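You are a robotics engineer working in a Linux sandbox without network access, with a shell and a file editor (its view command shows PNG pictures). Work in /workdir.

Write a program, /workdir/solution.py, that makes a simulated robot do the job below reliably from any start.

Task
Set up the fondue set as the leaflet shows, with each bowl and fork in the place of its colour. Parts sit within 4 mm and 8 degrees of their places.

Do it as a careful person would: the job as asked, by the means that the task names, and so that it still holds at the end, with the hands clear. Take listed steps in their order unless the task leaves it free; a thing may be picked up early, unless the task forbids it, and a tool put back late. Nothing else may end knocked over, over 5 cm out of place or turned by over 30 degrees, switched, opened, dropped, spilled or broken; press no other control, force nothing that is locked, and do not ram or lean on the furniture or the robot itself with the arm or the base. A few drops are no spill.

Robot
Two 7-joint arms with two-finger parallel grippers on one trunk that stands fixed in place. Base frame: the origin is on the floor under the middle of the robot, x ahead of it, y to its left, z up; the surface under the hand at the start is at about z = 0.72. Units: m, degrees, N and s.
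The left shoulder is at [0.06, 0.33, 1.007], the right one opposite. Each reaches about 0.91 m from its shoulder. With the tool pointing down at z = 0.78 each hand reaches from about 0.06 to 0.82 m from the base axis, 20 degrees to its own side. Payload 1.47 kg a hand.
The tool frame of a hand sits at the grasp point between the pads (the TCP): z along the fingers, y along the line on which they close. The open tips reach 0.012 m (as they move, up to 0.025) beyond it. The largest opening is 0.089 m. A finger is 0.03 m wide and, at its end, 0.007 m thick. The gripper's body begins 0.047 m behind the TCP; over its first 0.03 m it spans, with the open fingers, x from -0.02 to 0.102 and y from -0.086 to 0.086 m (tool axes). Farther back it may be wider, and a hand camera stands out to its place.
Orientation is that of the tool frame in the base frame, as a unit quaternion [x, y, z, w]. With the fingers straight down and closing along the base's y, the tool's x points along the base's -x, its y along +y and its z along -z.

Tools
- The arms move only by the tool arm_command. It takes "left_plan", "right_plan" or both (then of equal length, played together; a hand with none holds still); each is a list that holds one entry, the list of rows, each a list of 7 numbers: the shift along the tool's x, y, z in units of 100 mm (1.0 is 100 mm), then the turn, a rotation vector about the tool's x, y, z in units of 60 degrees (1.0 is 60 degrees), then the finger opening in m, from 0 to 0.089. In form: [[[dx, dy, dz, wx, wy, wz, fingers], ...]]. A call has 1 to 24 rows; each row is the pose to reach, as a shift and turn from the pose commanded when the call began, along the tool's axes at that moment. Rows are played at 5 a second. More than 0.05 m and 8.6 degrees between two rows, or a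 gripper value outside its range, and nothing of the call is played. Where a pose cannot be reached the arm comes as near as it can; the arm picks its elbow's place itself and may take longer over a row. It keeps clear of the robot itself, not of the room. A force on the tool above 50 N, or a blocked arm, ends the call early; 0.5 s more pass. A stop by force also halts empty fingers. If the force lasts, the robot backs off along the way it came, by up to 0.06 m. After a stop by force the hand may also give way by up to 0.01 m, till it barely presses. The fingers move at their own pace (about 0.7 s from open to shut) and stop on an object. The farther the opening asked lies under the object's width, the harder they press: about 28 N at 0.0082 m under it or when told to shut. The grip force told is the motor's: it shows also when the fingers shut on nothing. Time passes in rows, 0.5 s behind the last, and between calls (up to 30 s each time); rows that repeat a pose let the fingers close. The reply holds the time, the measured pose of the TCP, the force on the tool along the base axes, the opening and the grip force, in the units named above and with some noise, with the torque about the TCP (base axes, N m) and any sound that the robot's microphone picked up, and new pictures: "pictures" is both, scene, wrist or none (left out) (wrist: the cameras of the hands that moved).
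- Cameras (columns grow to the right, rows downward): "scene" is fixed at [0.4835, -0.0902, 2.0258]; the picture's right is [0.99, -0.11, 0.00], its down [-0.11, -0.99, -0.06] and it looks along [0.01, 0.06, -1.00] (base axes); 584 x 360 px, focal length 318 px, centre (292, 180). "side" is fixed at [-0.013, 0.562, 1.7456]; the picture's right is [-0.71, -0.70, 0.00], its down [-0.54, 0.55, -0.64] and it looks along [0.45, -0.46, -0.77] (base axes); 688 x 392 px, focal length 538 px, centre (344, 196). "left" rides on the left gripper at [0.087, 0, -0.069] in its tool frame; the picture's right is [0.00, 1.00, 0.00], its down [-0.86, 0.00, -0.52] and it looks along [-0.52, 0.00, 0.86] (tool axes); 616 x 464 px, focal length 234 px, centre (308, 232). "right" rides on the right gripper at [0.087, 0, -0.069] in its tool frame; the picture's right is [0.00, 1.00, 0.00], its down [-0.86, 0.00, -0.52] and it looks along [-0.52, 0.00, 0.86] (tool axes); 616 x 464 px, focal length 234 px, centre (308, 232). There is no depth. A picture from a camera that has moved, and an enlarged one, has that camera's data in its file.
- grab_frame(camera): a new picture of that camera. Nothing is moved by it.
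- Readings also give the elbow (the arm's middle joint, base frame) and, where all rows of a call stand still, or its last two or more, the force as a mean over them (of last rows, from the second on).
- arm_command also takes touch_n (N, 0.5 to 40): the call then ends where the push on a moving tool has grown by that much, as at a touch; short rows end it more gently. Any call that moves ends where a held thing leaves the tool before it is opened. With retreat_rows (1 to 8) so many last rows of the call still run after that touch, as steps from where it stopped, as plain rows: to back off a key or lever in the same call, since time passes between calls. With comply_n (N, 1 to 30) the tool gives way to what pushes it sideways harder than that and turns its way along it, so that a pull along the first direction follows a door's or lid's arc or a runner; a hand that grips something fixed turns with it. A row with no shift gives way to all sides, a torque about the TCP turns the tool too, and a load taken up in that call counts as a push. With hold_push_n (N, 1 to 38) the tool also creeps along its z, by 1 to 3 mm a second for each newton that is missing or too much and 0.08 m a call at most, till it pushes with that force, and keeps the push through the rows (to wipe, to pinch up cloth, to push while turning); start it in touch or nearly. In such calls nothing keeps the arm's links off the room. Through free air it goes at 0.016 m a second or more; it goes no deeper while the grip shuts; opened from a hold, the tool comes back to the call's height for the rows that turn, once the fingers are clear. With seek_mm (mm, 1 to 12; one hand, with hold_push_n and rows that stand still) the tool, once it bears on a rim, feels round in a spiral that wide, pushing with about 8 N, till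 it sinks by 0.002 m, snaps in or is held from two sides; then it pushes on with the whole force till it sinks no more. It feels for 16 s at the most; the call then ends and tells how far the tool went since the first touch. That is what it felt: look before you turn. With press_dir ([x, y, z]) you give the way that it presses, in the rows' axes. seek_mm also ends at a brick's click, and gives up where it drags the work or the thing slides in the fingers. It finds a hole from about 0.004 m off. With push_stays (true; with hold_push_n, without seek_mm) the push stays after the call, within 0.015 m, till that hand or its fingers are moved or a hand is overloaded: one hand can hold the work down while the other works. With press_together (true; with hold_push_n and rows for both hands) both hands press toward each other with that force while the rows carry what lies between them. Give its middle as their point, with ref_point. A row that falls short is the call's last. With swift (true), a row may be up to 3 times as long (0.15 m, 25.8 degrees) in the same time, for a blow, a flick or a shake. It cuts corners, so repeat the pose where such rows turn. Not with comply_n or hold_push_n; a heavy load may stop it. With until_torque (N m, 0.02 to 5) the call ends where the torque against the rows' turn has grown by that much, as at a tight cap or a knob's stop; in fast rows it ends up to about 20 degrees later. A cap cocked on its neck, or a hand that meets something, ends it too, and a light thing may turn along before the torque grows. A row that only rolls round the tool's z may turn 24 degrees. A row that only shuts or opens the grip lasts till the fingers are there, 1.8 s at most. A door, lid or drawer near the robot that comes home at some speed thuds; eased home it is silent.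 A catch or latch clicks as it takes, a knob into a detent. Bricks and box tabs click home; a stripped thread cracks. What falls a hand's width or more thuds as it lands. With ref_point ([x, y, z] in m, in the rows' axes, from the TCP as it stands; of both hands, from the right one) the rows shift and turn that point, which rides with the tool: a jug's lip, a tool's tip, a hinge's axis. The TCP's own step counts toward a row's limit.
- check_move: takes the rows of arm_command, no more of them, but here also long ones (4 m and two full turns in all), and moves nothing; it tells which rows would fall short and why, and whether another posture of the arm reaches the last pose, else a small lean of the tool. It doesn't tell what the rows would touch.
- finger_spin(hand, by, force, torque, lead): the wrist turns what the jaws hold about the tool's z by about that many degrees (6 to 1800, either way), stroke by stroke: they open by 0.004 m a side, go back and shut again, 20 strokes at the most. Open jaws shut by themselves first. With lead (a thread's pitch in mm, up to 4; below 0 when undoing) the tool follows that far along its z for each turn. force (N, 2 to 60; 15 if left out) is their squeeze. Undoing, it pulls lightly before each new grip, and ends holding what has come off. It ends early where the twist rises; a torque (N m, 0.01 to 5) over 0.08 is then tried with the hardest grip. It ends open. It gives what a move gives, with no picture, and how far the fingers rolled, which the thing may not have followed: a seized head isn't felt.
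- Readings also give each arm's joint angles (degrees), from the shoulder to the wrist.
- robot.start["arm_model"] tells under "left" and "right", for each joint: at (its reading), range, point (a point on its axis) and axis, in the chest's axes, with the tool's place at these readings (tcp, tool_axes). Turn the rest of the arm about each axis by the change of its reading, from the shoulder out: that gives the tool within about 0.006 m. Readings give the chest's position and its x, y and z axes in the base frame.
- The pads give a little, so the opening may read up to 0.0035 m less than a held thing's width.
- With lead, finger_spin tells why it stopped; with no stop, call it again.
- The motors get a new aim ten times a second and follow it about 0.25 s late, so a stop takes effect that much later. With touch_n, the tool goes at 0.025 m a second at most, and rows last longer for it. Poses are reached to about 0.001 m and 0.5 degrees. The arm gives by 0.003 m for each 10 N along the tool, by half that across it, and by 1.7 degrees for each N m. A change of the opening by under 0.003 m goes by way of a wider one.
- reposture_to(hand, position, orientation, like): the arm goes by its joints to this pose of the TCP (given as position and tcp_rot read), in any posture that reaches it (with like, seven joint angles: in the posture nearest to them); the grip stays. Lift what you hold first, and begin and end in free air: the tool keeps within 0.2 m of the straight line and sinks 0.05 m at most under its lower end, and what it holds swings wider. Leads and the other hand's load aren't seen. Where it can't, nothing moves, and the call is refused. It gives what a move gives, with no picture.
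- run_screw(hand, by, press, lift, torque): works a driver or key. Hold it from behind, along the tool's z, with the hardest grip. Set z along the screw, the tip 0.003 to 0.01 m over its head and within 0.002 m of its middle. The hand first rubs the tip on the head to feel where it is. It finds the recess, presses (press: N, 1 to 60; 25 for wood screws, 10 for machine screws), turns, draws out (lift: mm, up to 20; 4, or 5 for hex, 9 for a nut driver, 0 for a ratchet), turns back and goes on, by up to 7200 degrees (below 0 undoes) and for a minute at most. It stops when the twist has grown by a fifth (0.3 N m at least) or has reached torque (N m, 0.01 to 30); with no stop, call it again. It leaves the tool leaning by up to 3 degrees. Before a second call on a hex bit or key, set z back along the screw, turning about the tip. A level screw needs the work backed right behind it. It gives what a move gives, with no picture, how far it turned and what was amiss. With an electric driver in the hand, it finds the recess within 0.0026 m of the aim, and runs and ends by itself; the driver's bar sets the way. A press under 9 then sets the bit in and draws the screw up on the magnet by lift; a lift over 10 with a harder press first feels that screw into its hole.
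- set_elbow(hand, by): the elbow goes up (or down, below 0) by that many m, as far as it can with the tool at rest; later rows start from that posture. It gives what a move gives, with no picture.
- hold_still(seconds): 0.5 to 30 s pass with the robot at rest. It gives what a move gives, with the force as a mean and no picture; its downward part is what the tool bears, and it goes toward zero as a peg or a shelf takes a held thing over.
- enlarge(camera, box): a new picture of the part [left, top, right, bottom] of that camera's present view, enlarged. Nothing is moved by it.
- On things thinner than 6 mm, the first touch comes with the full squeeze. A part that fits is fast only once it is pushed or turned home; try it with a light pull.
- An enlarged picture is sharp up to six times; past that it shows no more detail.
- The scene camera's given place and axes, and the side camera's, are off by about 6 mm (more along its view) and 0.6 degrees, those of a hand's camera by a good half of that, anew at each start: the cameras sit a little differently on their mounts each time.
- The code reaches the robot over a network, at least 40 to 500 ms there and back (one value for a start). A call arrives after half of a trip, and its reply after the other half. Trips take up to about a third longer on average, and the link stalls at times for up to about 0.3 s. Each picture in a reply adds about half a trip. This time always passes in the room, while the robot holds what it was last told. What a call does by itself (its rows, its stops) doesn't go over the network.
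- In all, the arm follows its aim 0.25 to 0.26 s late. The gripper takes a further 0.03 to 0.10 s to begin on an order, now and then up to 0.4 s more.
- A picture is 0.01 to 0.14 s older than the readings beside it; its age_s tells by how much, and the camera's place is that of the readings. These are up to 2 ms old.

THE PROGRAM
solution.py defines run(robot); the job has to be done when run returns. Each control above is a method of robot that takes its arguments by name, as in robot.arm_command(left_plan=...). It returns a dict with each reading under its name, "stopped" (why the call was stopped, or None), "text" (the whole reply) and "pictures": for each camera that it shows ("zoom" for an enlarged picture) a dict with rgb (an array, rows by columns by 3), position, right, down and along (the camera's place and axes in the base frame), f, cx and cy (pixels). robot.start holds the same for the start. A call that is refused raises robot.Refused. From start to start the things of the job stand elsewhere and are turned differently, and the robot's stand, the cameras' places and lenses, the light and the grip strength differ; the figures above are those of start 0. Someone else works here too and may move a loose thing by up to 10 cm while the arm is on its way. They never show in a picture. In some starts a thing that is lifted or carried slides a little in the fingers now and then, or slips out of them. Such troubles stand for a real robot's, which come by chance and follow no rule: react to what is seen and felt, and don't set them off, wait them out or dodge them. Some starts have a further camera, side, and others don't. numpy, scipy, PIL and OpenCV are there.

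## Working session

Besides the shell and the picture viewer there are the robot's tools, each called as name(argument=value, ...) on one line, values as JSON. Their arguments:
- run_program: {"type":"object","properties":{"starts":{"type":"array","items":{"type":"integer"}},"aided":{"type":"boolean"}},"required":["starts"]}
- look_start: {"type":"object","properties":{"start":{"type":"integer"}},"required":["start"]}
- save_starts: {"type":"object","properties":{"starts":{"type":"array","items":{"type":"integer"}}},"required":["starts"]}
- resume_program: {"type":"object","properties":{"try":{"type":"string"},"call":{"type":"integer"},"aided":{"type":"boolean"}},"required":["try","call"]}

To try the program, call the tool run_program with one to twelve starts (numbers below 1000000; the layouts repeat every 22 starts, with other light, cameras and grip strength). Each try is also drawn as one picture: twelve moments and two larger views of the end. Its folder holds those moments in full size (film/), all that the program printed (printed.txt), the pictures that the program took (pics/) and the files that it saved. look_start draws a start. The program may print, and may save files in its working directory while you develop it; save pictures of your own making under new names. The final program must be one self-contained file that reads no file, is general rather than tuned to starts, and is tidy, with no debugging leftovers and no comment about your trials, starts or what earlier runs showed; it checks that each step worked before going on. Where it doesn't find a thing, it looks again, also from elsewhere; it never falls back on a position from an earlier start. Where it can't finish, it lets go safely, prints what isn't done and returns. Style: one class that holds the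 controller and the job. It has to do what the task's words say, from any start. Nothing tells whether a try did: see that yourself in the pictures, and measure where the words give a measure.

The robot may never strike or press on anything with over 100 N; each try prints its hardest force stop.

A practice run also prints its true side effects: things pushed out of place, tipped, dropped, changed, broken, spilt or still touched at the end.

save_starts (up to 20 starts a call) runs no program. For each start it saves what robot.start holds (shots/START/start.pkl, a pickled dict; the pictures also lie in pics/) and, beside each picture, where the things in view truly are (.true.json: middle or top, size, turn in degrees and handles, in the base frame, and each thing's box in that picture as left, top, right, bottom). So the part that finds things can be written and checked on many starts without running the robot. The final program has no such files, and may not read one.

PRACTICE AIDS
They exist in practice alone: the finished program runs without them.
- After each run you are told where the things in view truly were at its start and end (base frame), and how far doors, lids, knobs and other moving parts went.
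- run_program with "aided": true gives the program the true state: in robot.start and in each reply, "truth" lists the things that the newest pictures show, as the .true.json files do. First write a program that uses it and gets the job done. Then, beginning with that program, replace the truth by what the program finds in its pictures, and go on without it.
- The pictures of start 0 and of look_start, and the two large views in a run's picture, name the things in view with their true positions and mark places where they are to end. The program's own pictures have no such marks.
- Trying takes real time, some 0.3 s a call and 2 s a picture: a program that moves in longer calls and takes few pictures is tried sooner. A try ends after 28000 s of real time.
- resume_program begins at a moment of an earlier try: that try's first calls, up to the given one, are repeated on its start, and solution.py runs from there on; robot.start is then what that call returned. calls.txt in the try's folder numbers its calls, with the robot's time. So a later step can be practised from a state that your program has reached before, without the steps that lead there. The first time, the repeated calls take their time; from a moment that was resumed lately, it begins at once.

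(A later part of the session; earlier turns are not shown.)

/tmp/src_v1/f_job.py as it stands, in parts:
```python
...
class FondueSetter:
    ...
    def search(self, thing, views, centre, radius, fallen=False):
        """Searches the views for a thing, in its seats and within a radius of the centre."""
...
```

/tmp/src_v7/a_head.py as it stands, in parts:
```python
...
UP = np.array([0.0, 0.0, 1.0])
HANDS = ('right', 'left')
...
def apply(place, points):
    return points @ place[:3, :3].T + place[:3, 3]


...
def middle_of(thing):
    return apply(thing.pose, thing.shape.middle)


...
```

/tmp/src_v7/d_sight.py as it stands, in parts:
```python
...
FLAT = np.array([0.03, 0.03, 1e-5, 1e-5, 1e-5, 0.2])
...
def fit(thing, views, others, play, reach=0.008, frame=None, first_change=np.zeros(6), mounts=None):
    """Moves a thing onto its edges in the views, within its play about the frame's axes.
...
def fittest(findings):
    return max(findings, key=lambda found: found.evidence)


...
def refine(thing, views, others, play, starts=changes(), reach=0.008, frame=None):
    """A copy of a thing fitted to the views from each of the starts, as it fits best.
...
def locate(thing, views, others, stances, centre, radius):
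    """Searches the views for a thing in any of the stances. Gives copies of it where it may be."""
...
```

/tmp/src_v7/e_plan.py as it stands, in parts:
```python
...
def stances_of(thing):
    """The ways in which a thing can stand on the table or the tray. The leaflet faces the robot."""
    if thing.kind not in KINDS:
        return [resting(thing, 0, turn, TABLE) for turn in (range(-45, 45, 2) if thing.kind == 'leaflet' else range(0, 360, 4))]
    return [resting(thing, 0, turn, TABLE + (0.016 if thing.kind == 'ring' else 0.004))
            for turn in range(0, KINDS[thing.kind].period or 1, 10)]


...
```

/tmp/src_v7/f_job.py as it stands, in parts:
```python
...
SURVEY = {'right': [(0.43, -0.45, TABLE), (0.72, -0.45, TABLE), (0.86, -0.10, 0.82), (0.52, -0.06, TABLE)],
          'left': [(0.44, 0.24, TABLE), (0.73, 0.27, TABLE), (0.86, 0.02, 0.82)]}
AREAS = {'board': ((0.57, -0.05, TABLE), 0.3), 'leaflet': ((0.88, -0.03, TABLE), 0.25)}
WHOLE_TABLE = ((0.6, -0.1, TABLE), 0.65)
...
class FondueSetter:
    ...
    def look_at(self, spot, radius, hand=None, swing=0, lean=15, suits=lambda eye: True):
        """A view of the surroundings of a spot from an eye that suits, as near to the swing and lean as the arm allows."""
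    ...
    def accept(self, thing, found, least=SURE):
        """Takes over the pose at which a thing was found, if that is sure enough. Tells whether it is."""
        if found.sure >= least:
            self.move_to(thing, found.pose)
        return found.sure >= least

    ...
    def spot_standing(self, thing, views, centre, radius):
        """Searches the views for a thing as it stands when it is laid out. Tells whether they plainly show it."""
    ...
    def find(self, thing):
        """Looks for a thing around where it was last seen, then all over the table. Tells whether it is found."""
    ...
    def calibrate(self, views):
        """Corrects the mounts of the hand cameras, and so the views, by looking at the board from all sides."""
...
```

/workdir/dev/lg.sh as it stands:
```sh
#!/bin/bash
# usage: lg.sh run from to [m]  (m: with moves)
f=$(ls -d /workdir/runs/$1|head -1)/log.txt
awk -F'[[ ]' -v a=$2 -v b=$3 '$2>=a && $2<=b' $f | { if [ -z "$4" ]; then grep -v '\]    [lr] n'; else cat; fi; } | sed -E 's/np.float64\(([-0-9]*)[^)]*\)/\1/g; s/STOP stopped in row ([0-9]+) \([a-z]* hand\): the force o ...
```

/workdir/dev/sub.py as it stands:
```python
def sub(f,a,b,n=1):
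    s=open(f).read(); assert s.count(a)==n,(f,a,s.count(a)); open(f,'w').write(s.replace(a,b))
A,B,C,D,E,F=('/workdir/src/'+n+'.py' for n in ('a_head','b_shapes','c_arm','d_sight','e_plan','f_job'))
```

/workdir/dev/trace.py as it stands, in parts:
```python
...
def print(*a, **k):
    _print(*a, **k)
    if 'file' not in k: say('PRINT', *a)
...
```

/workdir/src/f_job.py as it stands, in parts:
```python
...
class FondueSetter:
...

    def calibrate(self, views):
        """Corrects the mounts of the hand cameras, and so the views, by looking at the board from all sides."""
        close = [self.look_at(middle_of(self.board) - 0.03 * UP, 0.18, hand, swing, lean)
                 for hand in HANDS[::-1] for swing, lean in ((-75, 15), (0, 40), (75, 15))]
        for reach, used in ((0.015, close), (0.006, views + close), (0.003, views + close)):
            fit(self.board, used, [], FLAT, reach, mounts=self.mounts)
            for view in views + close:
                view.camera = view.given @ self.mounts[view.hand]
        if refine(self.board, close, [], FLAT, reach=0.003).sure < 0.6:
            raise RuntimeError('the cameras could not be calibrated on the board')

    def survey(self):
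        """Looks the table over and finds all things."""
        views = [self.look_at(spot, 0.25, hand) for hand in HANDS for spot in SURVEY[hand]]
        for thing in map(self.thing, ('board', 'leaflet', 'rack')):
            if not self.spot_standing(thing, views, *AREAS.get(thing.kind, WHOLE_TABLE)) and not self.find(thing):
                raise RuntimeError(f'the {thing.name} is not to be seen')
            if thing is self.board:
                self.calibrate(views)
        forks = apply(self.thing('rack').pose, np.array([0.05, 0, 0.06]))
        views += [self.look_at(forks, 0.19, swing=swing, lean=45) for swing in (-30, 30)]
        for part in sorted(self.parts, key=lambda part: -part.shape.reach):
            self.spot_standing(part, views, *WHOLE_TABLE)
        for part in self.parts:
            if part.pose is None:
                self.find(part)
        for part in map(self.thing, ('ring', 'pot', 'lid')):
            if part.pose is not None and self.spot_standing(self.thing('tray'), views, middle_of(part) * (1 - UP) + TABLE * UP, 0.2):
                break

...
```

```bash
cd /workdir; python - <<'EOF'
exec(open('/workdir/dev/sub.py').read())
s=open(F).read(); a=s.index("    def calibrate(self, views):"); b=s.index("        forks = apply(self.thing('rack').pose")
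s=s[:a]+'''    def calibrate(self, views, centre, radius):
        """Finds the board roughly, and looks at it from all sides to correct the mounts of the hand cameras and so the views.

        Tells whether the board then fits closely."""
        findings = locate(self.board, views, [], stances_of(self.board), np.array(centre), radius)
        if not findings or not self.accept(self.board, fittest(findings), 0.2):
            return False
        close = [self.look_at(middle_of(self.board) - 0.03 * UP, 0.18, hand, swing, lean)
                 for hand in HANDS[::-1] for swing, lean in ((-75, 15), (0, 40), (75, 15))]
        mounts = dict(self.mounts)
        for reach, used in ((0.015, close), (0.006, views + close), (0.003, views + close)):
            fit(self.board, used, [], FLAT, reach, mounts=mounts)
            for view in views + close:
                view.camera = view.given @ mounts[view.hand]
        if refine(self.board, close, [], FLAT, reach=0.003).sure < 0.65:
            return False
        self.mounts = mounts
        return True

    def survey(self):
        """Looks the table over and finds all things."""
        for swing, lean, area in ((0, 15, AREAS['board']), (45, 30, AREAS['board']), (-45, 30, WHOLE_TABLE)):
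            views = [self.look_at(spot, 0.25, hand, swing, lean) for hand in HANDS for spot in SURVEY[hand]]
            if self.calibrate(views, *area):
                break
        else:
            raise RuntimeError('the board is not to be seen')
        for thing in map(self.thing, ('leaflet', 'rack')):
            if not self.spot_standing(thing, views, *AREAS.get(thing.kind, WHOLE_TABLE)) and not self.find(thing):
                raise RuntimeError(f'the {thing.name} is not to be seen')
'''+s[b:]
open(F,'w').write(s)
EOF
cat > dev/acc.py <<'EOF'
# true end offsets (board frame) in aided runs
import glob,re,sys,numpy as np
rows=[]
for f in sorted(f for r in sys.argv[1:] for f in glob.glob(f'/workdir/runs/{r}_*/log.txt')):
    t=open(f).read()
    m=re.search(r'TRUTH (.*)',t)
    if not m or 'is set up' not in t: continue
    T={x['name']:x for x in eval(m[1])}; b=T['fondue board']; a=np.radians(b['yaw']); R=np.array([[np.cos(a),-np.sin(a)],[np.sin(a),np.cos(a)]])
    loc=lambda n:(np.array(T[n]['centre'][:2])-b['centre'][:2])@R*1000+[0,20] if n in T else np.full(2,np.nan)
    p=loc('fondue pot'); d=np.radians(T['fondue pot']['yaw']-b['yaw']); p=p+31.5*np.array([-np.sin(d),np.cos(d)])
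    ring,lid=loc('pot ring'),loc('fondue lid')
    rows.append([np.hypot(*v) for v in (ring,p,lid,p-ring,lid-p,loc('fondue pot')+[0,31.5])]+[abs((np.degrees(d)+180)%360-180)])
R=np.array(rows); print(len(R))
for n,c in zip('ring pot lid pot-ring lid-pot potbox potyaw'.split(),R.T): print(n,np.nanmedian(c).round(1),np.sort(c[~np.isnan(c)])[-6:].round(1))
EOF
python dev/acc.py 015 016 018 020; grep -h -A12 'PLAN pot' runs/022_start228/log.txt | tail -3 >/dev/null; W=170 dev/lg.sh 022_start228 372 416 m | sed -E 's/ el [0-9]+//' | sed -n '/PLAN pot/,$p' | head -48
```

```text
21
ring 0.8 [1.  1.  1.1 1.3 1.3 1.4]
pot 1.4 [1.5 1.6 1.7 1.7 1.7 2.1]
lid 1.6 [2.2 2.3 2.3 2.4 2.7 3. ]
pot-ring 1.0 [1.3 1.4 1.5 1.5 1.5 1.9]
lid-pot 1.3 [1.7 1.8 1.8 1.8 2.1 2.1]
potbox 1.2 [1.5 1.6 1.8 2.8 3.5 4.1]
potyaw 2.0 [3. 3. 4. 4. 4. 5.]
```

```bash
cd /workdir; for s in 228 215; do n=$(grep -m1 'PLAN pot' runs/022_start$s/log.txt | sed -E 's/^\[([0-9]+).*/\1/'); awk -F'[[ ]' -v a=$n '$2>=a' runs/022_start$s/log.txt | grep 'accept\|PLAN\|set_in\|SEEK' | sed -E 's/ +/ /g; s/cpu.*//' | cut -c1-125 | head -22; echo; done
```

```text
[367 950s] PLAN pot right lean -10 width 6 cost 0.80 to ('ring', (0, 0, 2), 0) 
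[373 970s] accept pot OK 0.75 moved [-0.7 0.2 -1.6] [ 0.4406 -0.4167 0.7585] tilt 0.1 yaw -161.1
[381 996s] accept pot OK 0.72 moved [-0.4 -0.7 1.4] [ 0.5946 -0.1581 0.8653] tilt 0.5 yaw 3.8
[381 996s] accept board OK 0.77 moved [-0.5 -0.4 0. ] [ 0.5907 -0.1078 0.779 ] tilt 0.0 yaw 4.0
[383 1001s] set_in True left 0.6
[389 1009s] accept pot OK 0.75 moved [1.3 0.3 0.1] [ 0.5957 -0.1591 0.8321] tilt 0.0 yaw 4.3
[389 1009s] PLAN lid right lean 20 width 26 cost 0.10 to ('pot', (0, 0, 52), 0) 
[394 1020s] accept lid OK 0.87 moved [-0.3 0.3 -1.4] [ 0.7267 -0.5175 0.7487] tilt 10.0 yaw 1.0
[401 1036s] accept lid OK 0.86 moved [ 0.1 -0.3 0. ] [ 0.5939 -0.1259 0.9081] tilt 0.2 yaw 4.0
[401 1036s] accept board OK 0.67 moved [2.5 0.4 0. ] [ 0.5932 -0.1075 0.779 ] tilt 0.0 yaw 4.0
[403 1042s] set_in True left -1.0
[408 1048s] accept lid OK 0.81 moved [-1.7 0.5 -1.4] [ 0.5943 -0.1268 0.8736] tilt 0.1 yaw 3.2
[413 1058s] accept board OK 0.78 moved [-2.6 0.3 0. ] [ 0.5906 -0.1072 0.779 ] tilt 0.0 yaw 4.0
[413 1058s] accept blue bowl OK 0.81 moved [ 0.7 0. -0. ] [ 0.7065 -0.1615 0.7532] tilt 0.0 yaw 44.3
[413 1058s] accept green bowl OK 0.72 moved [ 0.4 -0.1 0.1] [ 0.7004 -0.0782 0.7533] tilt 0.0 yaw 4.9
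[413 1058s] accept yellow bowl OK 0.94 moved [ 0.2 -0. 0. ] [ 0.4785 -0.0937 0.7533] tilt 0.0 yaw -4.6
[413 1058s] accept red bowl OK 0.88 moved [ 0.2 -0.1 0. ] [ 0.4841 -0.1763 0.7533] tilt 0.0 yaw 32.5
[413 1058s] accept blue fork OK 0.82 moved [ 0.4 -0.4 0.7] [ 0.6575 -0.0173 0.8308] tilt 0.0 yaw 2.0
[413 1058s] accept green fork OK 0.86 moved [ 0.5 -0.4 0.5] [ 0.6097 -0.0205 0.8305] tilt 0.1 yaw 4.0
[413 1058s] accept yellow fork OK 0.79 moved [0.9 0.5 1. ] [ 0.5618 -0.0235 0.831 ] tilt 0.1 yaw 6.1
[413 1058s] accept red fork OK 0.77 moved [0.7 0.2 0.8] [ 0.5137 -0.0269 0.8308] tilt 0.1 yaw 4.0
[413 1058s] accept lid OK 0.75 moved [ 2.9 -0.3 -0.5] [ 0.5946 -0.1268 0.8745] tilt 0.1 yaw 2.9

[378 996s] PLAN pot right lean -0 width 6 cost 0.64 to ('ring', (0, 0, 2), 0) 
[385 1013s] accept pot OK 0.79 moved [ 0.4 -1.5 1.5] [ 0.5117 -0.453 0.759 ] tilt 0.1 yaw -54.6
[392 1032s] accept pot OK 0.77 moved [ 1.4 -2. 0.1] [ 0.5737 -0.012 0.8613] tilt 0.8 yaw -96.1
[392 1032s] accept board OK 0.80 moved [-0.1 0. 0. ] [ 0.6237 -0.0136 0.779 ] tilt 0.0 yaw -93.9
[394 1036s] set_in True left 0.5
[399 1042s] accept pot OK 0.81 moved [ 1. 0.3 -0.1] [ 0.5733 -0.0098 0.832 ] tilt 0.1 yaw -94.4
[399 1042s] PLAN lid right lean 30 width 26 cost 0.23 to ('pot', (0, 0, 52), 90) 
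[403 1051s] accept lid OK 0.88 moved [-0.8 0.1 -1.8] [ 0.7598 -0.4798 0.7479] tilt 9.9 yaw 0.7
[410 1068s] accept lid OK 0.78 moved [ 0.1 -0.9 -0.4] [ 0.604 -0.0134 0.907 ] tilt 1.6 yaw -3.6
[410 1068s] accept board OK 0.81 moved [-0.2 0.1 0. ] [ 0.6236 -0.0135 0.779 ] tilt 0.0 yaw -93.9
[412 1074s] set_in True left -1.5
[417 1080s] accept lid OK 0.84 moved [ 1. 0.8 -1.7] [ 0.6056 -0.0113 0.8733] tilt 0.1 yaw -3.8
[421 1088s] accept board OK 0.80 moved [ 0.1 -0.7 0. ] [ 0.6237 -0.0141 0.779 ] tilt 0.0 yaw -94.0
[421 1088s] accept blue bowl OK 0.90 moved [-0.5 0.3 -0. ] [ 0.5542 -0.1213 0.7532] tilt 0.0 yaw 26.8
[421 1088s] accept green bowl OK 0.85 moved [-0.2 0.6 -0. ] [ 0.6384 -0.1265 0.7533] tilt 0.0 yaw 24.7
[421 1088s] accept yellow bowl OK 0.86 moved [-0.5 -0.1 -0. ] [0.6531 0.097 0.7532] tilt 0.0 yaw -42.8
[421 1088s] accept red bowl OK 0.86 moved [-0.7 -0.3 -0. ] [0.5691 0.1024 0.7532] tilt 0.0 yaw -2.1
[421 1088s] accept blue fork OK 0.83 moved [-0.2 0.2 0.6] [ 0.7037 -0.0909 0.8306] tilt 0.0 yaw 86.0
[421 1088s] accept green fork OK 0.81 moved [-0.3 0.3 0.3] [ 0.7073 -0.0432 0.8303] tilt 0.1 yaw 84.1
[421 1088s] accept yellow fork OK 0.77 moved [-1.2 0. 1.5] [0.7098 0.0045 0.8315] tilt 0.1 yaw 84.0
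[421 1088s] accept red fork OK 0.77 moved [0.1 0.4 0.6] [0.7136 0.0528 0.8306] tilt 0.0 yaw 82.0
[421 1088s] accept lid OK 0.71 moved [ 0.1 0.7 -0.4] [ 0.6058 -0.0113 0.8746] tilt 0.1 yaw -4.0
```

```bash
cd /workdir && ls && wc -l src/*.py && cat dev/build.sh && cat dev/mk.sh
```

```text
__pycache__
dev
pics
runs
shots
solution.py
src
start0
  246 src/a_head.py
   91 src/b_shapes.py
   64 src/c_arm.py
  419 src/d_sight.py
  212 src/e_plan.py
  683 src/f_job.py
 1715 total
#!/bin/bash
# usage: build.sh [extra dev files...]
cd /workdir; cat src/a_head.py src/b_shapes.py src/c_arm.py src/d_sight.py src/e_plan.py src/f_job.py "$@" > solution.py; python -m py_compile solution.py && wc -l solution.py
#!/bin/bash
# usage: mk.sh "args for core 1" "args for core 2"
cd /workdir; export OMP_NUM_THREADS=1 OPENBLAS_NUM_THREADS=1
(timeout 560 python dev/mock.py $1 > /tmp/a.txt 2>&1 & timeout 560 python dev/mock.py $2 > /tmp/b.txt 2>&1; wait); cut -c1-200 /tmp/a.txt /tmp/b.txt | uniq -c | sed 's/^ *1 //' | head -${3:-60}
```

```bash
cd /workdir && cat src/f_job.py
```

```text
# ---------------------------------------------------------------- the job

SURE = 0.42     # how sure a fit must be for a thing that is where it was expected
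PLAIN = 0.55    # and for one that was searched for
# The spots that each hand looks at first, and the areas (middle, radius) in which things are sought first.
SURVEY = {'right': [(0.43, -0.45, TABLE), (0.72, -0.45, TABLE), (0.86, -0.10, 0.82), (0.52, -0.06, TABLE)],
          'left': [(0.44, 0.24, TABLE), (0.73, 0.27, TABLE), (0.86, 0.02, 0.82)]}
AREAS = {'board': ((0.57, -0.05, TABLE), 0.3), 'leaflet': ((0.88, -0.03, TABLE), 0.25)}
WHOLE_TABLE = ((0.6, -0.1, TABLE), 0.65)
PARKING = {'right': tool_pose([0.33, -0.55, 1.12, -30, 0, 0]), 'left': tool_pose([0.33, 0.55, 1.12, 30, 0, 0])}
LINE_OF_SIGHT = np.array([-np.sin(np.radians(15)), 0, np.cos(np.radians(15))])


class FondueSetter:
    """Drives the arms and sets up the fondue set. A step that goes wrong raises RuntimeError."""

    def __init__(self, robot):
        self.robot = robot
        self.reading = robot.start
        self.shoulders = {hand: np.add(robot.start['arm_model'][hand]['point'][0], robot.start['chest position'])
                          for hand in HANDS}
        self.lenses = {hand: robot.start['pictures'][hand] for hand in HANDS}
        self.cameras = {hand: between(self.tool(hand), camera_pose(self.lenses[hand])) for hand in HANDS}
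        self.mounts = {hand: np.eye(4) for hand in HANDS}
        self.openings = dict.fromkeys(HANDS, WIDEST)
        self.active = None
        self.load = None
        self.bumped = False
        self.spoilt = []
        self.vacated = []
        self.parts = [self.new_thing(*step) for step in STEPS]
        self.things = [self.new_thing(name) for name in ('board', 'rack', 'leaflet', 'tray')] + self.parts
        self.board = self.thing('board')

    @staticmethod
    def new_thing(name, colour=None, carrier=None, seat=None):
        return Record(kind=name, shape=SHAPES[name], colour=colour, carrier=carrier, seat=seat, pose=None, base=None,
                      name=f'{colour} {name}' if name in ('bowl', 'fork') else name, last_seen=None,
                      done=False, given_up=0)

    def thing(self, name):
        return next(thing for thing in self.things if thing.name == name)

    def known(self, but=None):
        return [thing for thing in self.things if thing.pose is not None and thing is not but]

    # ------------------------------------------------------------ moving

    def tool(self, hand):
        result = shifted(np.eye(4), self.reading[f'{hand}_position'])
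        result[:3, :3] = Rotation.from_quat(self.reading[f'{hand}_tcp_rot']).as_matrix()
        return result

    def call(self, control, **arguments):
        try:
            self.reading = {**self.reading, **getattr(self.robot, control)(**arguments)}
        except self.robot.Refused as refusal:
            raise RuntimeError(f'{control} was refused: {refusal}') from refusal

    def play(self, hand, poses, **options):
        """Takes the tool through the poses as far as it gets and lets it settle. Tells what stopped it, if anything."""
        poses = [*poses, poses[-1]]
        for first in range(0, len(poses), 24):
            steps = [between(self.tool(hand), place) for place in poses[first:first + 24]]
            rows = [np.r_[step[:3, 3] / 0.1, turn_of(step) / 60, self.openings[hand]].tolist() for step in steps]
            self.call('arm_command', **{f'{hand}_plan': [rows]}, pictures='none', **options)
            if self.load:
                self.check_load()
            if self.reading['stopped'] or not self.has_reached(hand, poses[first + len(rows) - 1]):
                break
        return self.reading['stopped']

    def slide(self, hand, target, step=0.02, **options):
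        return self.play(hand, glide(self.tool(hand), target, step), **options)

    def set_fingers(self, hand, opening):
        self.openings[hand] = float(opening)
        self.play(hand, [self.tool(hand)] * 2)

    def has_reached(self, hand, target, distance=0.008):
        error = between(self.tool(hand), target)
        return length(error[:3, 3]) < distance and length(turn_of(error)) < 3

    def span(self, hand):
        """The widest that the fingers stand on their next move."""
        return max(self.openings[hand], self.reading[f'{hand}_width'])

    def filling(self, hand):
        """Points on what the hand holds, or on the gap in which its empty fingers move, in the tool's axes."""
        if self.load:
            return apply(np.linalg.inv(self.load.grasp.place), self.load.part.shape.skin)
        side, tip = self.span(hand) / 2 / MM, fingertip(min(self.openings[hand], self.reading[f'{hand}_width'])) / MM
        return skin_of(block((-16.5, -side, tip), (16.5, side + 1, -47)), 0.008)

    def obstacles(self):
        return self.known(self.load and self.load.part)

    def has_room(self, hand, tool, room):
        """Whether the arm, open or with its load, can be at a pose with this much room around it."""
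        skin = arm_skin(self.shoulders[hand], tool[None], self.span(hand), self.filling(hand))
        return (np.isfinite(strain(arm_posture(self.shoulders[hand], tool[None]))[0])
                and free_room(skin, self.obstacles(), room) >= room)

    def way(self, hand, start, end):
        return clear_path(self.shoulders[hand], start, end, self.span(hand), self.filling(hand), self.obstacles(),
                          0.025 if self.load else 0.038)

    def travel(self, hand, target):
        """Takes the tool to a pose with the other arm out of the way, if need be by way of its own parking place."""
        if self.active not in (hand, None):
            self.park(self.active)
        self.active = hand
        if not self.head_for(hand, target):
            self.park(hand)
            if not self.head_for(hand, target):
                self.spoilt.append(target)
                raise RuntimeError(f'the {hand} hand found no way')

    def head_for(self, hand, target):
        """Takes the tool toward a pose on a way that is clear. Tells whether it got there."""
        for _ in range(2):
            self.raise_elbow(hand)
            start = self.tool(hand)
            path = self.way(hand, start, target)
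            if path is None:
                if self.has_room(hand, start, 0.01):
                    break
                self.slide(hand, shifted(start, 0.04 * UP), 0.01, touch_n=8)
            elif self.play(hand, [*path, path[-1]]):
                self.spoilt.append(target)
                self.back_off(hand, [start, *path])
                raise RuntimeError(f'the {hand} hand met something')
            elif self.has_reached(hand, target):
                return True
        return False

    def park(self, hand):
        """Takes an arm out of the way, and there back into its usual posture."""
        if not self.head_for(hand, PARKING[hand]) and not self.has_room(hand, self.tool(hand), 0.12):
            raise RuntimeError(f'the {hand} hand cannot get clear')
        if self.is_wound_up(hand) or not self.has_reached(hand, PARKING[hand]):
            self.raise_elbow(hand)
            self.reposture(hand, PARKING[hand])

    def is_wound_up(self, hand):
        """Whether the arm has wandered into a posture in which its rolling joints are near their ends."""
        return np.abs(self.reading[f'{hand}_joint angles'][:5:2]).max() > 125

    def back_off(self, hand, path):
        """Goes a few steps back along a path on which the arm met something."""
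        self.bumped = True
        errors = [between(self.tool(hand), place) for place in path]
        nearest = np.argmin([length(error[:3, 3]) + length(turn_of(error)) / 300 for error in errors])
        for place in path[nearest::-1][1:4]:
            self.slide(hand, place, 0.01, touch_n=15)

    def raise_elbow(self, hand):
        """Brings an elbow that has swung aside back on top, where the planning expects it."""
        offset = arm_posture(self.shoulders[hand], self.tool(hand)[None]).elbow[0] - self.reading[f'{hand}_elbow']
        if length(offset) > 0.12 and offset[2] > 0.01:
            with contextlib.suppress(RuntimeError):
                self.call('set_elbow', hand=hand, by=float(offset[2]))

    def reposture(self, hand, tool):
        """Takes the arm by its joints into its usual posture for a pose of the tool, if there is a way."""
        with contextlib.suppress(RuntimeError):
            self.call('reposture_to', hand=hand, position=tool[:3, 3].tolist(),
                      orientation=Rotation.from_matrix(tool[:3, :3]).as_quat().tolist(),
                      like=arm_posture(self.shoulders[hand], tool[None]).joints[0].tolist())

    # ------------------------------------------------------------ looking

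    def view(self, hand, *points):
        """A picture of the hand's camera, enlarged to the points."""
        lens = self.lenses[hand]
        local = unapply(self.tool(hand) @ self.cameras[hand] @ self.mounts[hand], np.vstack(points))
        pixels = local[:, :2] / np.maximum(local[:, 2:], 0.02) * lens['f'] + [lens['cx'], lens['cy']]
        size = np.array(lens['rgb'].shape[1::-1])
        box = np.r_[np.clip(pixels.min(axis=0) - 10, 0, size - 100), np.clip(pixels.max(axis=0) + 10, 100, size)]
        self.call('enlarge', camera=hand, box=box.astype(int).tolist())
        picture = self.reading['pictures']['zoom']
        body = Record(pose=camera_pose(picture) @ np.linalg.inv(self.cameras[hand]),
                      shape=Record(solids=fingers(round(self.reading[f'{hand}_width'] / MM))[0]))
        view = make_view(picture, hand, body)
        view.camera = view.given @ self.mounts[hand]
        return view

    def close_views(self, hand, part, tools):
        """Views of a part from each of the tool's poses."""
        views = []
        for tool in tools:
            if not self.has_reached(hand, tool, 0.003):
                self.travel(hand, tool)
            around = circle(part.shape.radius + 0.02, apply(part.pose, part.shape.middle * UP), 0.01)[0]
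            views.append(self.view(hand, skin_at(part), around))
        return views

    def beside(self, hand, tool):
        """A free pose near the tool's that gives a second view of what is under it."""
        sides = sorted((-1, 1), key=lambda side: side * tool[:3, 1] @ (tool[:3, 3] - self.tool(hand)[:3, 3]))
        choices = [shifted(tool, rise * UP + side * 0.05 * tool[:3, 1]) for rise in (0.02, 0.05, 0.09) for side in sides]
        return next((choice for choice in choices if self.has_room(hand, choice, 0.02)), shifted(tool, 0.05 * UP))

    def look_at(self, spot, radius, hand=None, swing=0, lean=15, suits=lambda eye: True):
        """A view of the surroundings of a spot from an eye that suits, as near to the swing and lean as the arm allows."""
        spot, distance = np.array(spot), max(0.24, 1.85 * radius)
        hand = self.load.hand if self.load else hand or min(
            HANDS, key=lambda name: length(spot - self.shoulders[name]) - 0.15 * (name == self.active))
        shoulder = self.shoulders[hand]
        choices = np.array(list(itertools.product(range(-90, 91, 15), range(0, 61, 10), (1, 1.25, 1.5))), float)
        tools = tool_pose(np.c_[np.zeros((len(choices), 3)), choices[:, 0] + heading(spot - shoulder), choices[:, 1],
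                                np.zeros(len(choices))])
        tools[:, :3, 3] = spot - np.einsum('nij,nj->ni', tools[:, :3, :3],
                                           LINE_OF_SIGHT * distance * choices[:, 2:] + self.cameras[hand][:3, 3])
        costs = (strain(arm_posture(shoulder, tools)) + np.abs(choices[:, 0] - swing) / 40
                 + np.abs(choices[:, 1] - lean) / 20 + 3 * choices[:, 2])
        self.openings[hand] = 0.0 if self.load else WIDEST
        for tool in tools[np.argsort(costs)[:np.isfinite(costs).sum()]]:
            if (suits(apply(tool, self.cameras[hand][:3, 3])) and self.has_room(hand, tool, 0.03)
                    and self.way(hand, PARKING[hand], tool) is not None):
                self.travel(hand, tool)
                return self.view(hand, *(circle(radius, spot + UP * height, 0.02)[0] for height in (0, 0.03)))
        raise RuntimeError(f'the {hand} hand cannot look there')

    def move_to(self, thing, place):
        """Notes a thing's new pose, and that of what sits in it."""
        before, thing.pose = thing.pose, place
        for part in self.known():
            if part.base is thing:
                self.move_to(part, place @ between(before, part.pose))

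    def accept(self, thing, found, least=SURE):
        """Takes over the pose at which a thing was found, if that is sure enough. Tells whether it is."""
        if found.sure >= least:
            self.move_to(thing, found.pose)
        return found.sure >= least

    def lose(self, part):
        part.last_seen, part.pose, part.base, part.done = part.pose, None, None, False

    def measure(self, part, views):
        """Corrects the pose of a part at rest by the views, and notes in which seat it is."""
        if not self.accept(part, settle(part, views, self.known(part))):
            self.lose(part)
            raise RuntimeError(f'the {part.name} is not where it was')
        self.note_seat(part)

    def measure_spin(self, fork):
        """Corrects the spin of a hanging fork by two slanting views of its tines."""
        tines, spins = apply(fork.pose, TINES), np.arange(-90, 90, 2)

        def in_sight(eye):
            return unhidden(tines + 0.01 * unit(eye - tines), eye, fork, self.known()).mean() > 0.75

        square = wrapped(heading(fork.pose[:3, 0]) - heading(tines[0] - self.shoulders[self.active]), 90)
        views = [self.look_at(fork.pose[:3, 3], 0.012, self.active, square + side, 45, in_sight) for side in (-45, 45)]
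        scores = np.mean([tines_scores(fork, view, spins) for view in views], axis=0)
        if scores.max() > 0.4:
            fork.pose = fork.pose @ pose(angles=spins[np.argmax(scores)])
            self.note_seat(fork)

    def note_seat(self, part):
        """Notes whether a part sits in a seat, and whether that is its place."""
        part.base, part.done = None, False
        for base, seat in self.seats_for(part):
            place = self.seat_pose(base, seat)
            distance, tilt, spin = misplacement(part, place)
            if distance < 0.0035 and tilt < 4:
                part.base, part.done = base, (base.name, seat) == (part.carrier, part.seat) and spin < 5
                self.move_to(part, pose(np.r_[middle_of(part)[:2] if part.shape.slender else part.pose[:2, 3], place[2, 3]],
                                        'z', heading(part.pose[:3, 0])))

    def seats_for(self, part):
        """The free seats that a part of this kind fits, as the carrier and the place in it."""
        seats = [(self.thing(other.carrier), other.seat) for other in self.parts if other.kind == part.kind]
        seats += [(self.thing('rack'), seat) for seat in RACK_SEATS.get(part.kind, ())]
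< truncated lines 279-407 >
...---------------------------------------------------- choosing moves

    def goals_in(self, part, base, seat, spins):
        return [Record(base=base, seat=seat, spin=spin, depth=KINDS[part.kind].depth,
                       pose=self.seat_pose(base, seat, spin)) for spin in spins]

    def stops_for(self, part, seats):
        """Seats and flat spots where a part can wait to be gripped anew, in groups that serve the next move alike."""
        period, others = KINDS[part.kind].period, self.known(part)
        for base, seat in seats:
            for spin in range(0, period or 1, 30):
                yield self.goals_in(part, base, seat, range(spin, spin + 360, period or 10))
        spots = self.vacated + [apply(thing.pose, np.array(spot) * MM) for thing in others
                                for spot in FLAT_SPOTS.get(thing.kind, ())]
        spots.sort(key=lambda spot: length(spot - (0.5, 0, TABLE)))
        stances = [(0, turn) for turn in range(0, period or 1, 30) if not part.shape.slender]
        stances += [(90, turn) for turn in range(0, 360, 30) if part.pose[2, 2] < 0.5]
        for tilt, turn in stances:
            places = [shifted(resting(part, tilt, turn, 0), spot) for spot in spots]
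            free = [place for place in places
                    if free_room(apply(place, part.shape.skin) + 0.012 * UP, others, 0.011) >= 0.011]
            for place in free[:3]:
                yield [Record(base=None, depth=0.0, pose=place @ pose(angles=spin))
                       for spin in range(0, 360, 360 if period == 360 else 10)]

    def plan(self, part, straight=True):
        """The next move for a part: into its place, or to a stop on the way from which that is easier."""
        hands = [self.load.hand] if self.load else sorted(HANDS, key=lambda hand: hand != self.active)
        shoulders, others = {hand: self.shoulders[hand] for hand in hands}, self.known(part)
        held = self.load and self.load.grasp
        finals = self.goals_in(part, self.thing(part.carrier), part.seat, range(0, 360, KINDS[part.kind].period or 10))
        move = best_move(part, finals, shoulders, others, self.spoilt, held=held) if straight else None
        limit, makeshifts = move.cost if move else np.inf, []
        seats = [(base, seat) for base, seat in self.seats_for(part) if straight or seat != part.seat]
        for stops in self.stops_for(part, seats):
            if limit < 4:
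                break
            first = best_move(part, stops, shoulders, others, self.spoilt, limit - 2.5, held)
            if first:
                parked = Record(**{**vars(part), 'pose': first.goal.pose, 'base': first.goal.base})
                second = best_move(parked, finals, self.shoulders, others, self.spoilt, limit - 2 - first.cost)
                makeshifts.append(first)
                if second:
                    move, limit = first, 2 + first.cost + second.cost
        if not move and not makeshifts:
            if not self.load:
                self.lose(part)
            raise RuntimeError(f'no hand can bring the {part.name} to its place')
        return move or min(makeshifts, key=lambda first: first.cost - 10 * first.goal.pose[2, 2])

    # ------------------------------------------------------------ handling

    def above(self, part, grasp):
        """The tool's pose on its way to a grasp, with the fingertips well over the part."""
        tool = part.pose @ grasp.place
        tips = apply(tool, fingers(round(grasp.width / MM))[1])[:, 2].min()
        return shifted(tool, (skin_at(part)[:, 2].max() - tips + 0.03) * way_in(tool))

    def approach(self, part):
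        """Brings an open hand over a part and measures it from there, till the chosen grasp holds good."""
        for _ in range(4):
            move, base, expected = self.plan(part), part.base, skin_at(part)
            self.openings[move.hand] = move.grasp.opening
            above = self.above(part, move.grasp)
            views = self.close_views(move.hand, part, [self.beside(move.hand, above), above])
            try:
                self.measure(part, views)
            except RuntimeError:
                if base and base.kind not in KINDS:
                    self.check_furniture(base)
                raise
            if length(skin_at(part) - expected).max() < 0.012 and np.isfinite(crowding(
                    self.shoulders[move.hand], part.pose @ move.grasp.place, move.grasp.opening, self.known())):
                return move
        raise RuntimeError(f'the {part.name} cannot be measured')

    def pick(self, part, hand, grasp):
        """Grips a part from above it and lifts it."""
        target = part.pose @ grasp.place
        self.slide(hand, shifted(self.above(part, grasp), -0.02 * way_in(target)), 0.01, touch_n=4)
        self.slide(hand, target, 0.01, touch_n=4)
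        if self.has_reached(hand, target, 0.0035):
            self.set_fingers(hand, 0)
        if abs(self.reading[f'{hand}_width'] - grasp.width) > min(0.0045, 0.6 * grasp.width):
            self.spoilt.append(target)
            self.set_fingers(hand, grasp.opening)
            self.slide(hand, self.above(part, grasp), 0.01, touch_n=15)
            raise RuntimeError(f'the grip on the {part.name} missed')
        grasp.place = grasp.place @ pose(between(target, self.tool(hand))[:3, 3] * [1, 0, 1])
        if not part.base and not part.shape.slender and skin_at(part)[:, 2].min() < TABLE + 0.002 and part.pose[2, 2] > 0.999:
            self.vacated.append(np.r_[part.pose[:2, 3], TABLE])
        rise = HOVER + (KINDS[part.kind].depth if part.base else 0.02)
        self.load = Record(part=part, hand=hand, grasp=grasp, width=self.reading[f'{hand}_width'], rechecked=0)
        part.base, part.done = None, False
        if self.slide(hand, shifted(self.tool(hand), rise * UP), 0.01, touch_n=20):
            self.spoilt.append(target)
            self.slide(hand, target, 0.005, touch_n=4)
            self.let_go()
            raise RuntimeError(f'the {part.name} does not come free')

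    def check_load(self):
        """Follows the held part with the tool, and notices when the fingers have lost it."""
        load = self.load
        load.part.pose = self.tool(load.hand) @ np.linalg.inv(load.grasp.place)
        if self.reading[f'{load.hand}_width'] < 0.4 * load.width:
            self.load = None
            self.lose(load.part)
            raise RuntimeError(f'the {load.part.name} slipped out of the fingers')

    def sight_in(self, goal, doubtful):
        """Measures the seat and the held part in one picture. Unless it is doubtful, the part is likely to have stayed fast."""
        part, hand, grasp = self.load.part, self.load.hand, self.load.grasp
        view = self.view(hand, skin_at(part), circle(0.07, goal.pose[:3, 3] + goal.depth * UP, 0.01)[0])
        tool, others = view.body.pose, self.known(part)
        part.pose = tool @ np.linalg.inv(grasp.place)
        pads = pose(apply(tool, grasp.contact), 'z', heading(tool[:3, 1]) - 90)
        findings = [refine(part, [view], others, play, starts, reach, pads) for play, starts, reach in SLIPS]
        self.accept(part, fittest(findings) if doubtful else plainest(*findings), 0.3)
        grasp.place = between(part.pose, tool)
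        if goal.base:
            furniture = self.board if goal.base.kind in KINDS else goal.base
            found = refine(furniture, [view], self.known(furniture), SHIFTED, reach=0.004)
            if not self.accept(furniture, found, 0.35) and not self.load.rechecked:
                raise RuntimeError(f'the {furniture.name} is not where it was')
            goal.pose = self.seat_pose(goal.base, goal.seat, goal.spin)

    def hover(self, goal, doubtful):
        """Brings the held part over its goal and corrects its place there. Tells whether it can go down from there."""
        hand, grasp, height = self.load.hand, self.load.grasp, (goal.depth + HOVER) * UP
        for _ in range(3):
            if not self.has_reached(hand, shifted(goal.pose @ grasp.place, height), 0.005):
                self.travel(hand, shifted(goal.pose @ grasp.place, height))
            self.sight_in(goal, doubtful)
            seated, doubtful = goal.pose @ grasp.place, False
            if np.isinf(crowding(self.shoulders[hand], seated, grasp.width + ROOM / 2, self.obstacles())):
                break
            if self.has_reached(hand, shifted(seated, height), 0.006):
                return True
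        return False

    def set_in(self, seated, depth):
        """Lowers the held part till it bears, and feels around if that is on the rim. Tells whether it went in."""
        hand = self.load.hand
        line_down = shifted(seated, (depth + 0.006) * UP)
        self.slide(hand, line_down, 0.01, touch_n=4)
        slack = np.clip(depth - 0.005, 0.003, 0.02) if depth else 0.01
        for spiral in (3, 5, None):
            line_down[2, 3] = seated[2, 3] - (0.007 if depth else 0.02)
            self.slide(hand, line_down, max(0.002, depth / 18), touch_n=4)
            line_down = self.tool(hand)
            if not (spiral and depth and 0.003 < line_down[2, 3] - seated[2, 3] < 0.02):
                break
            if self.play(hand, [line_down] * 6, hold_push_n=4, seek_mm=spiral, press_dir=(-line_down[2, :3]).tolist()):
                slack = min(depth - 0.002, 0.02)
            line_down = self.tool(hand)
        short = line_down[2, 3] - seated[2, 3]
        if (short > -0.005 or not depth) and short < slack and angle(line_down[:3, 2], seated[:3, 2]) < 3:
            return True
        self.slide(hand, shifted(line_down, (depth + HOVER - short) * UP), 0.01, touch_n=20)
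        return False

    def put(self, goal):
        """Sets the held part down at its goal, lets go and looks how it rests.

        The camera hardly sees a slender part turn between the pads, so after a miss such turns are tried."""
        part, hand, grasp = self.load.part, self.load.hand, self.load.grasp
        turn = np.degrees(0.006 / length(apply(grasp.place, grasp.contact)))
        for misses, turns in enumerate((0, 0, 1, -1, 2, -2, 3, -3) if part.shape.slender and goal.base else (0, 0)):
            if not self.hover(goal, doubtful=misses == 1):
                break
            place = twisted(grasp, turns * turn)
            if self.set_in(goal.pose @ place, goal.depth):
                grasp.place, part.pose = place, self.tool(hand) @ np.linalg.inv(place)
                self.let_go()
                part.pose, part.base = goal.pose, goal.base
                self.measure(part, self.close_views(hand, part, [self.tool(hand), self.beside(hand, self.tool(hand))]))
                return
        self.spoilt.append(goal.pose @ grasp.place)
        raise RuntimeError(f'the {part.name} does not go where it should')

    def let_go(self):
        load, self.load = self.load, None
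        self.set_fingers(load.hand, load.grasp.opening)
        self.slide(load.hand, self.above(load.part, load.grasp), 0.01, touch_n=15)

    # ------------------------------------------------------------ the whole job

    def set_up(self, part):
        """Tries to bring a part to its place, starting over after each setback. Gives the setbacks."""
        self.spoilt, setbacks = [], []
        for _ in range(20):
            try:
                if self.is_wound_up(self.active):
                    self.park(self.active)
                if self.bumped:
                    self.review()
                if self.load:
                    self.load.rechecked += 1
                    self.check_furniture(self.board)
                    self.put(self.plan(part, straight=self.load.rechecked % 2).goal)
                elif part.pose is None and not self.find(part):
                    return [*setbacks, f'the {part.name} is not to be seen']
                else:
                    move = self.approach(part)
                    if not part.done:
                        self.pick(part, move.hand, move.grasp)
                        self.put(move.goal)
                if part.done and part.kind == 'fork':
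                    self.measure_spin(part)
            except RuntimeError as setback:
                print(f'Setback: {setback}.')
                setbacks.append(str(setback))
            if part.done or len(setbacks) >= 4 and len(set(setbacks[-4:])) == 1:
                break
        return setbacks

    def review(self):
        """Looks at the board from two sides and measures again the parts that should sit on it uncovered."""
        views, self.bumped = self.check_furniture(self.board), False
        for part in self.parts:
            cover = KINDS[part.kind].cover
            if part.done and not (cover and self.thing(cover).done):
                try:
                    self.measure(part, views)
                except RuntimeError as setback:
                    print(f'Setback: {setback}.')

    def stand_back(self):
        """Sets down what is still held and takes the hands clear."""
        try:
            if self.load:
                self.put(self.plan(self.load.part, straight=False).goal)
        except RuntimeError:
            if self.load:
                self.slide(self.load.hand, shifted(self.tool(self.load.hand), -0.3 * UP), 0.01, touch_n=4)
                self.let_go()
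        if self.active:
            self.park(self.active)

    def next_part(self):
        """Of the parts in the leaflet's first open step, the one that has been given up least often.

        One that has been given up twice is left out if no later part would cover it."""
        to_do = [part for part in self.parts if not part.done and (part.given_up < 2 or KINDS[part.kind].cover)]
        return min((part for part in to_do if part.kind == to_do[0].kind), key=lambda part: part.given_up, default=None)

    def assemble(self):
        """Sets up part after part, and looks the board over after each setback and at the end."""
        for _ in range(3 * len(self.parts)):
            part = self.next_part()
            if not part or part.given_up == 2:
                break
            setbacks = self.set_up(part)
            if not part.done:
                part.given_up += 1
                self.stand_back()
            if setbacks or not self.next_part():
                self.review()

    def work(self):
        try:
            for hand in HANDS[::-1]:
                self.reposture(hand, PARKING[hand])
            self.survey()
            self.assemble()
        except RuntimeError as trouble:
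            print(f'Stopped: {trouble}.')
        try:
            self.stand_back()
        except RuntimeError as trouble:
            print(f'The hands may not be clear: {trouble}.')
        left_over = [part.name for part in self.parts if not part.done]
        print(f'Not done: {", ".join(left_over)}.' if left_over else 'The fondue set is set up.')


def run(robot):
    FondueSetter(robot).work()
```

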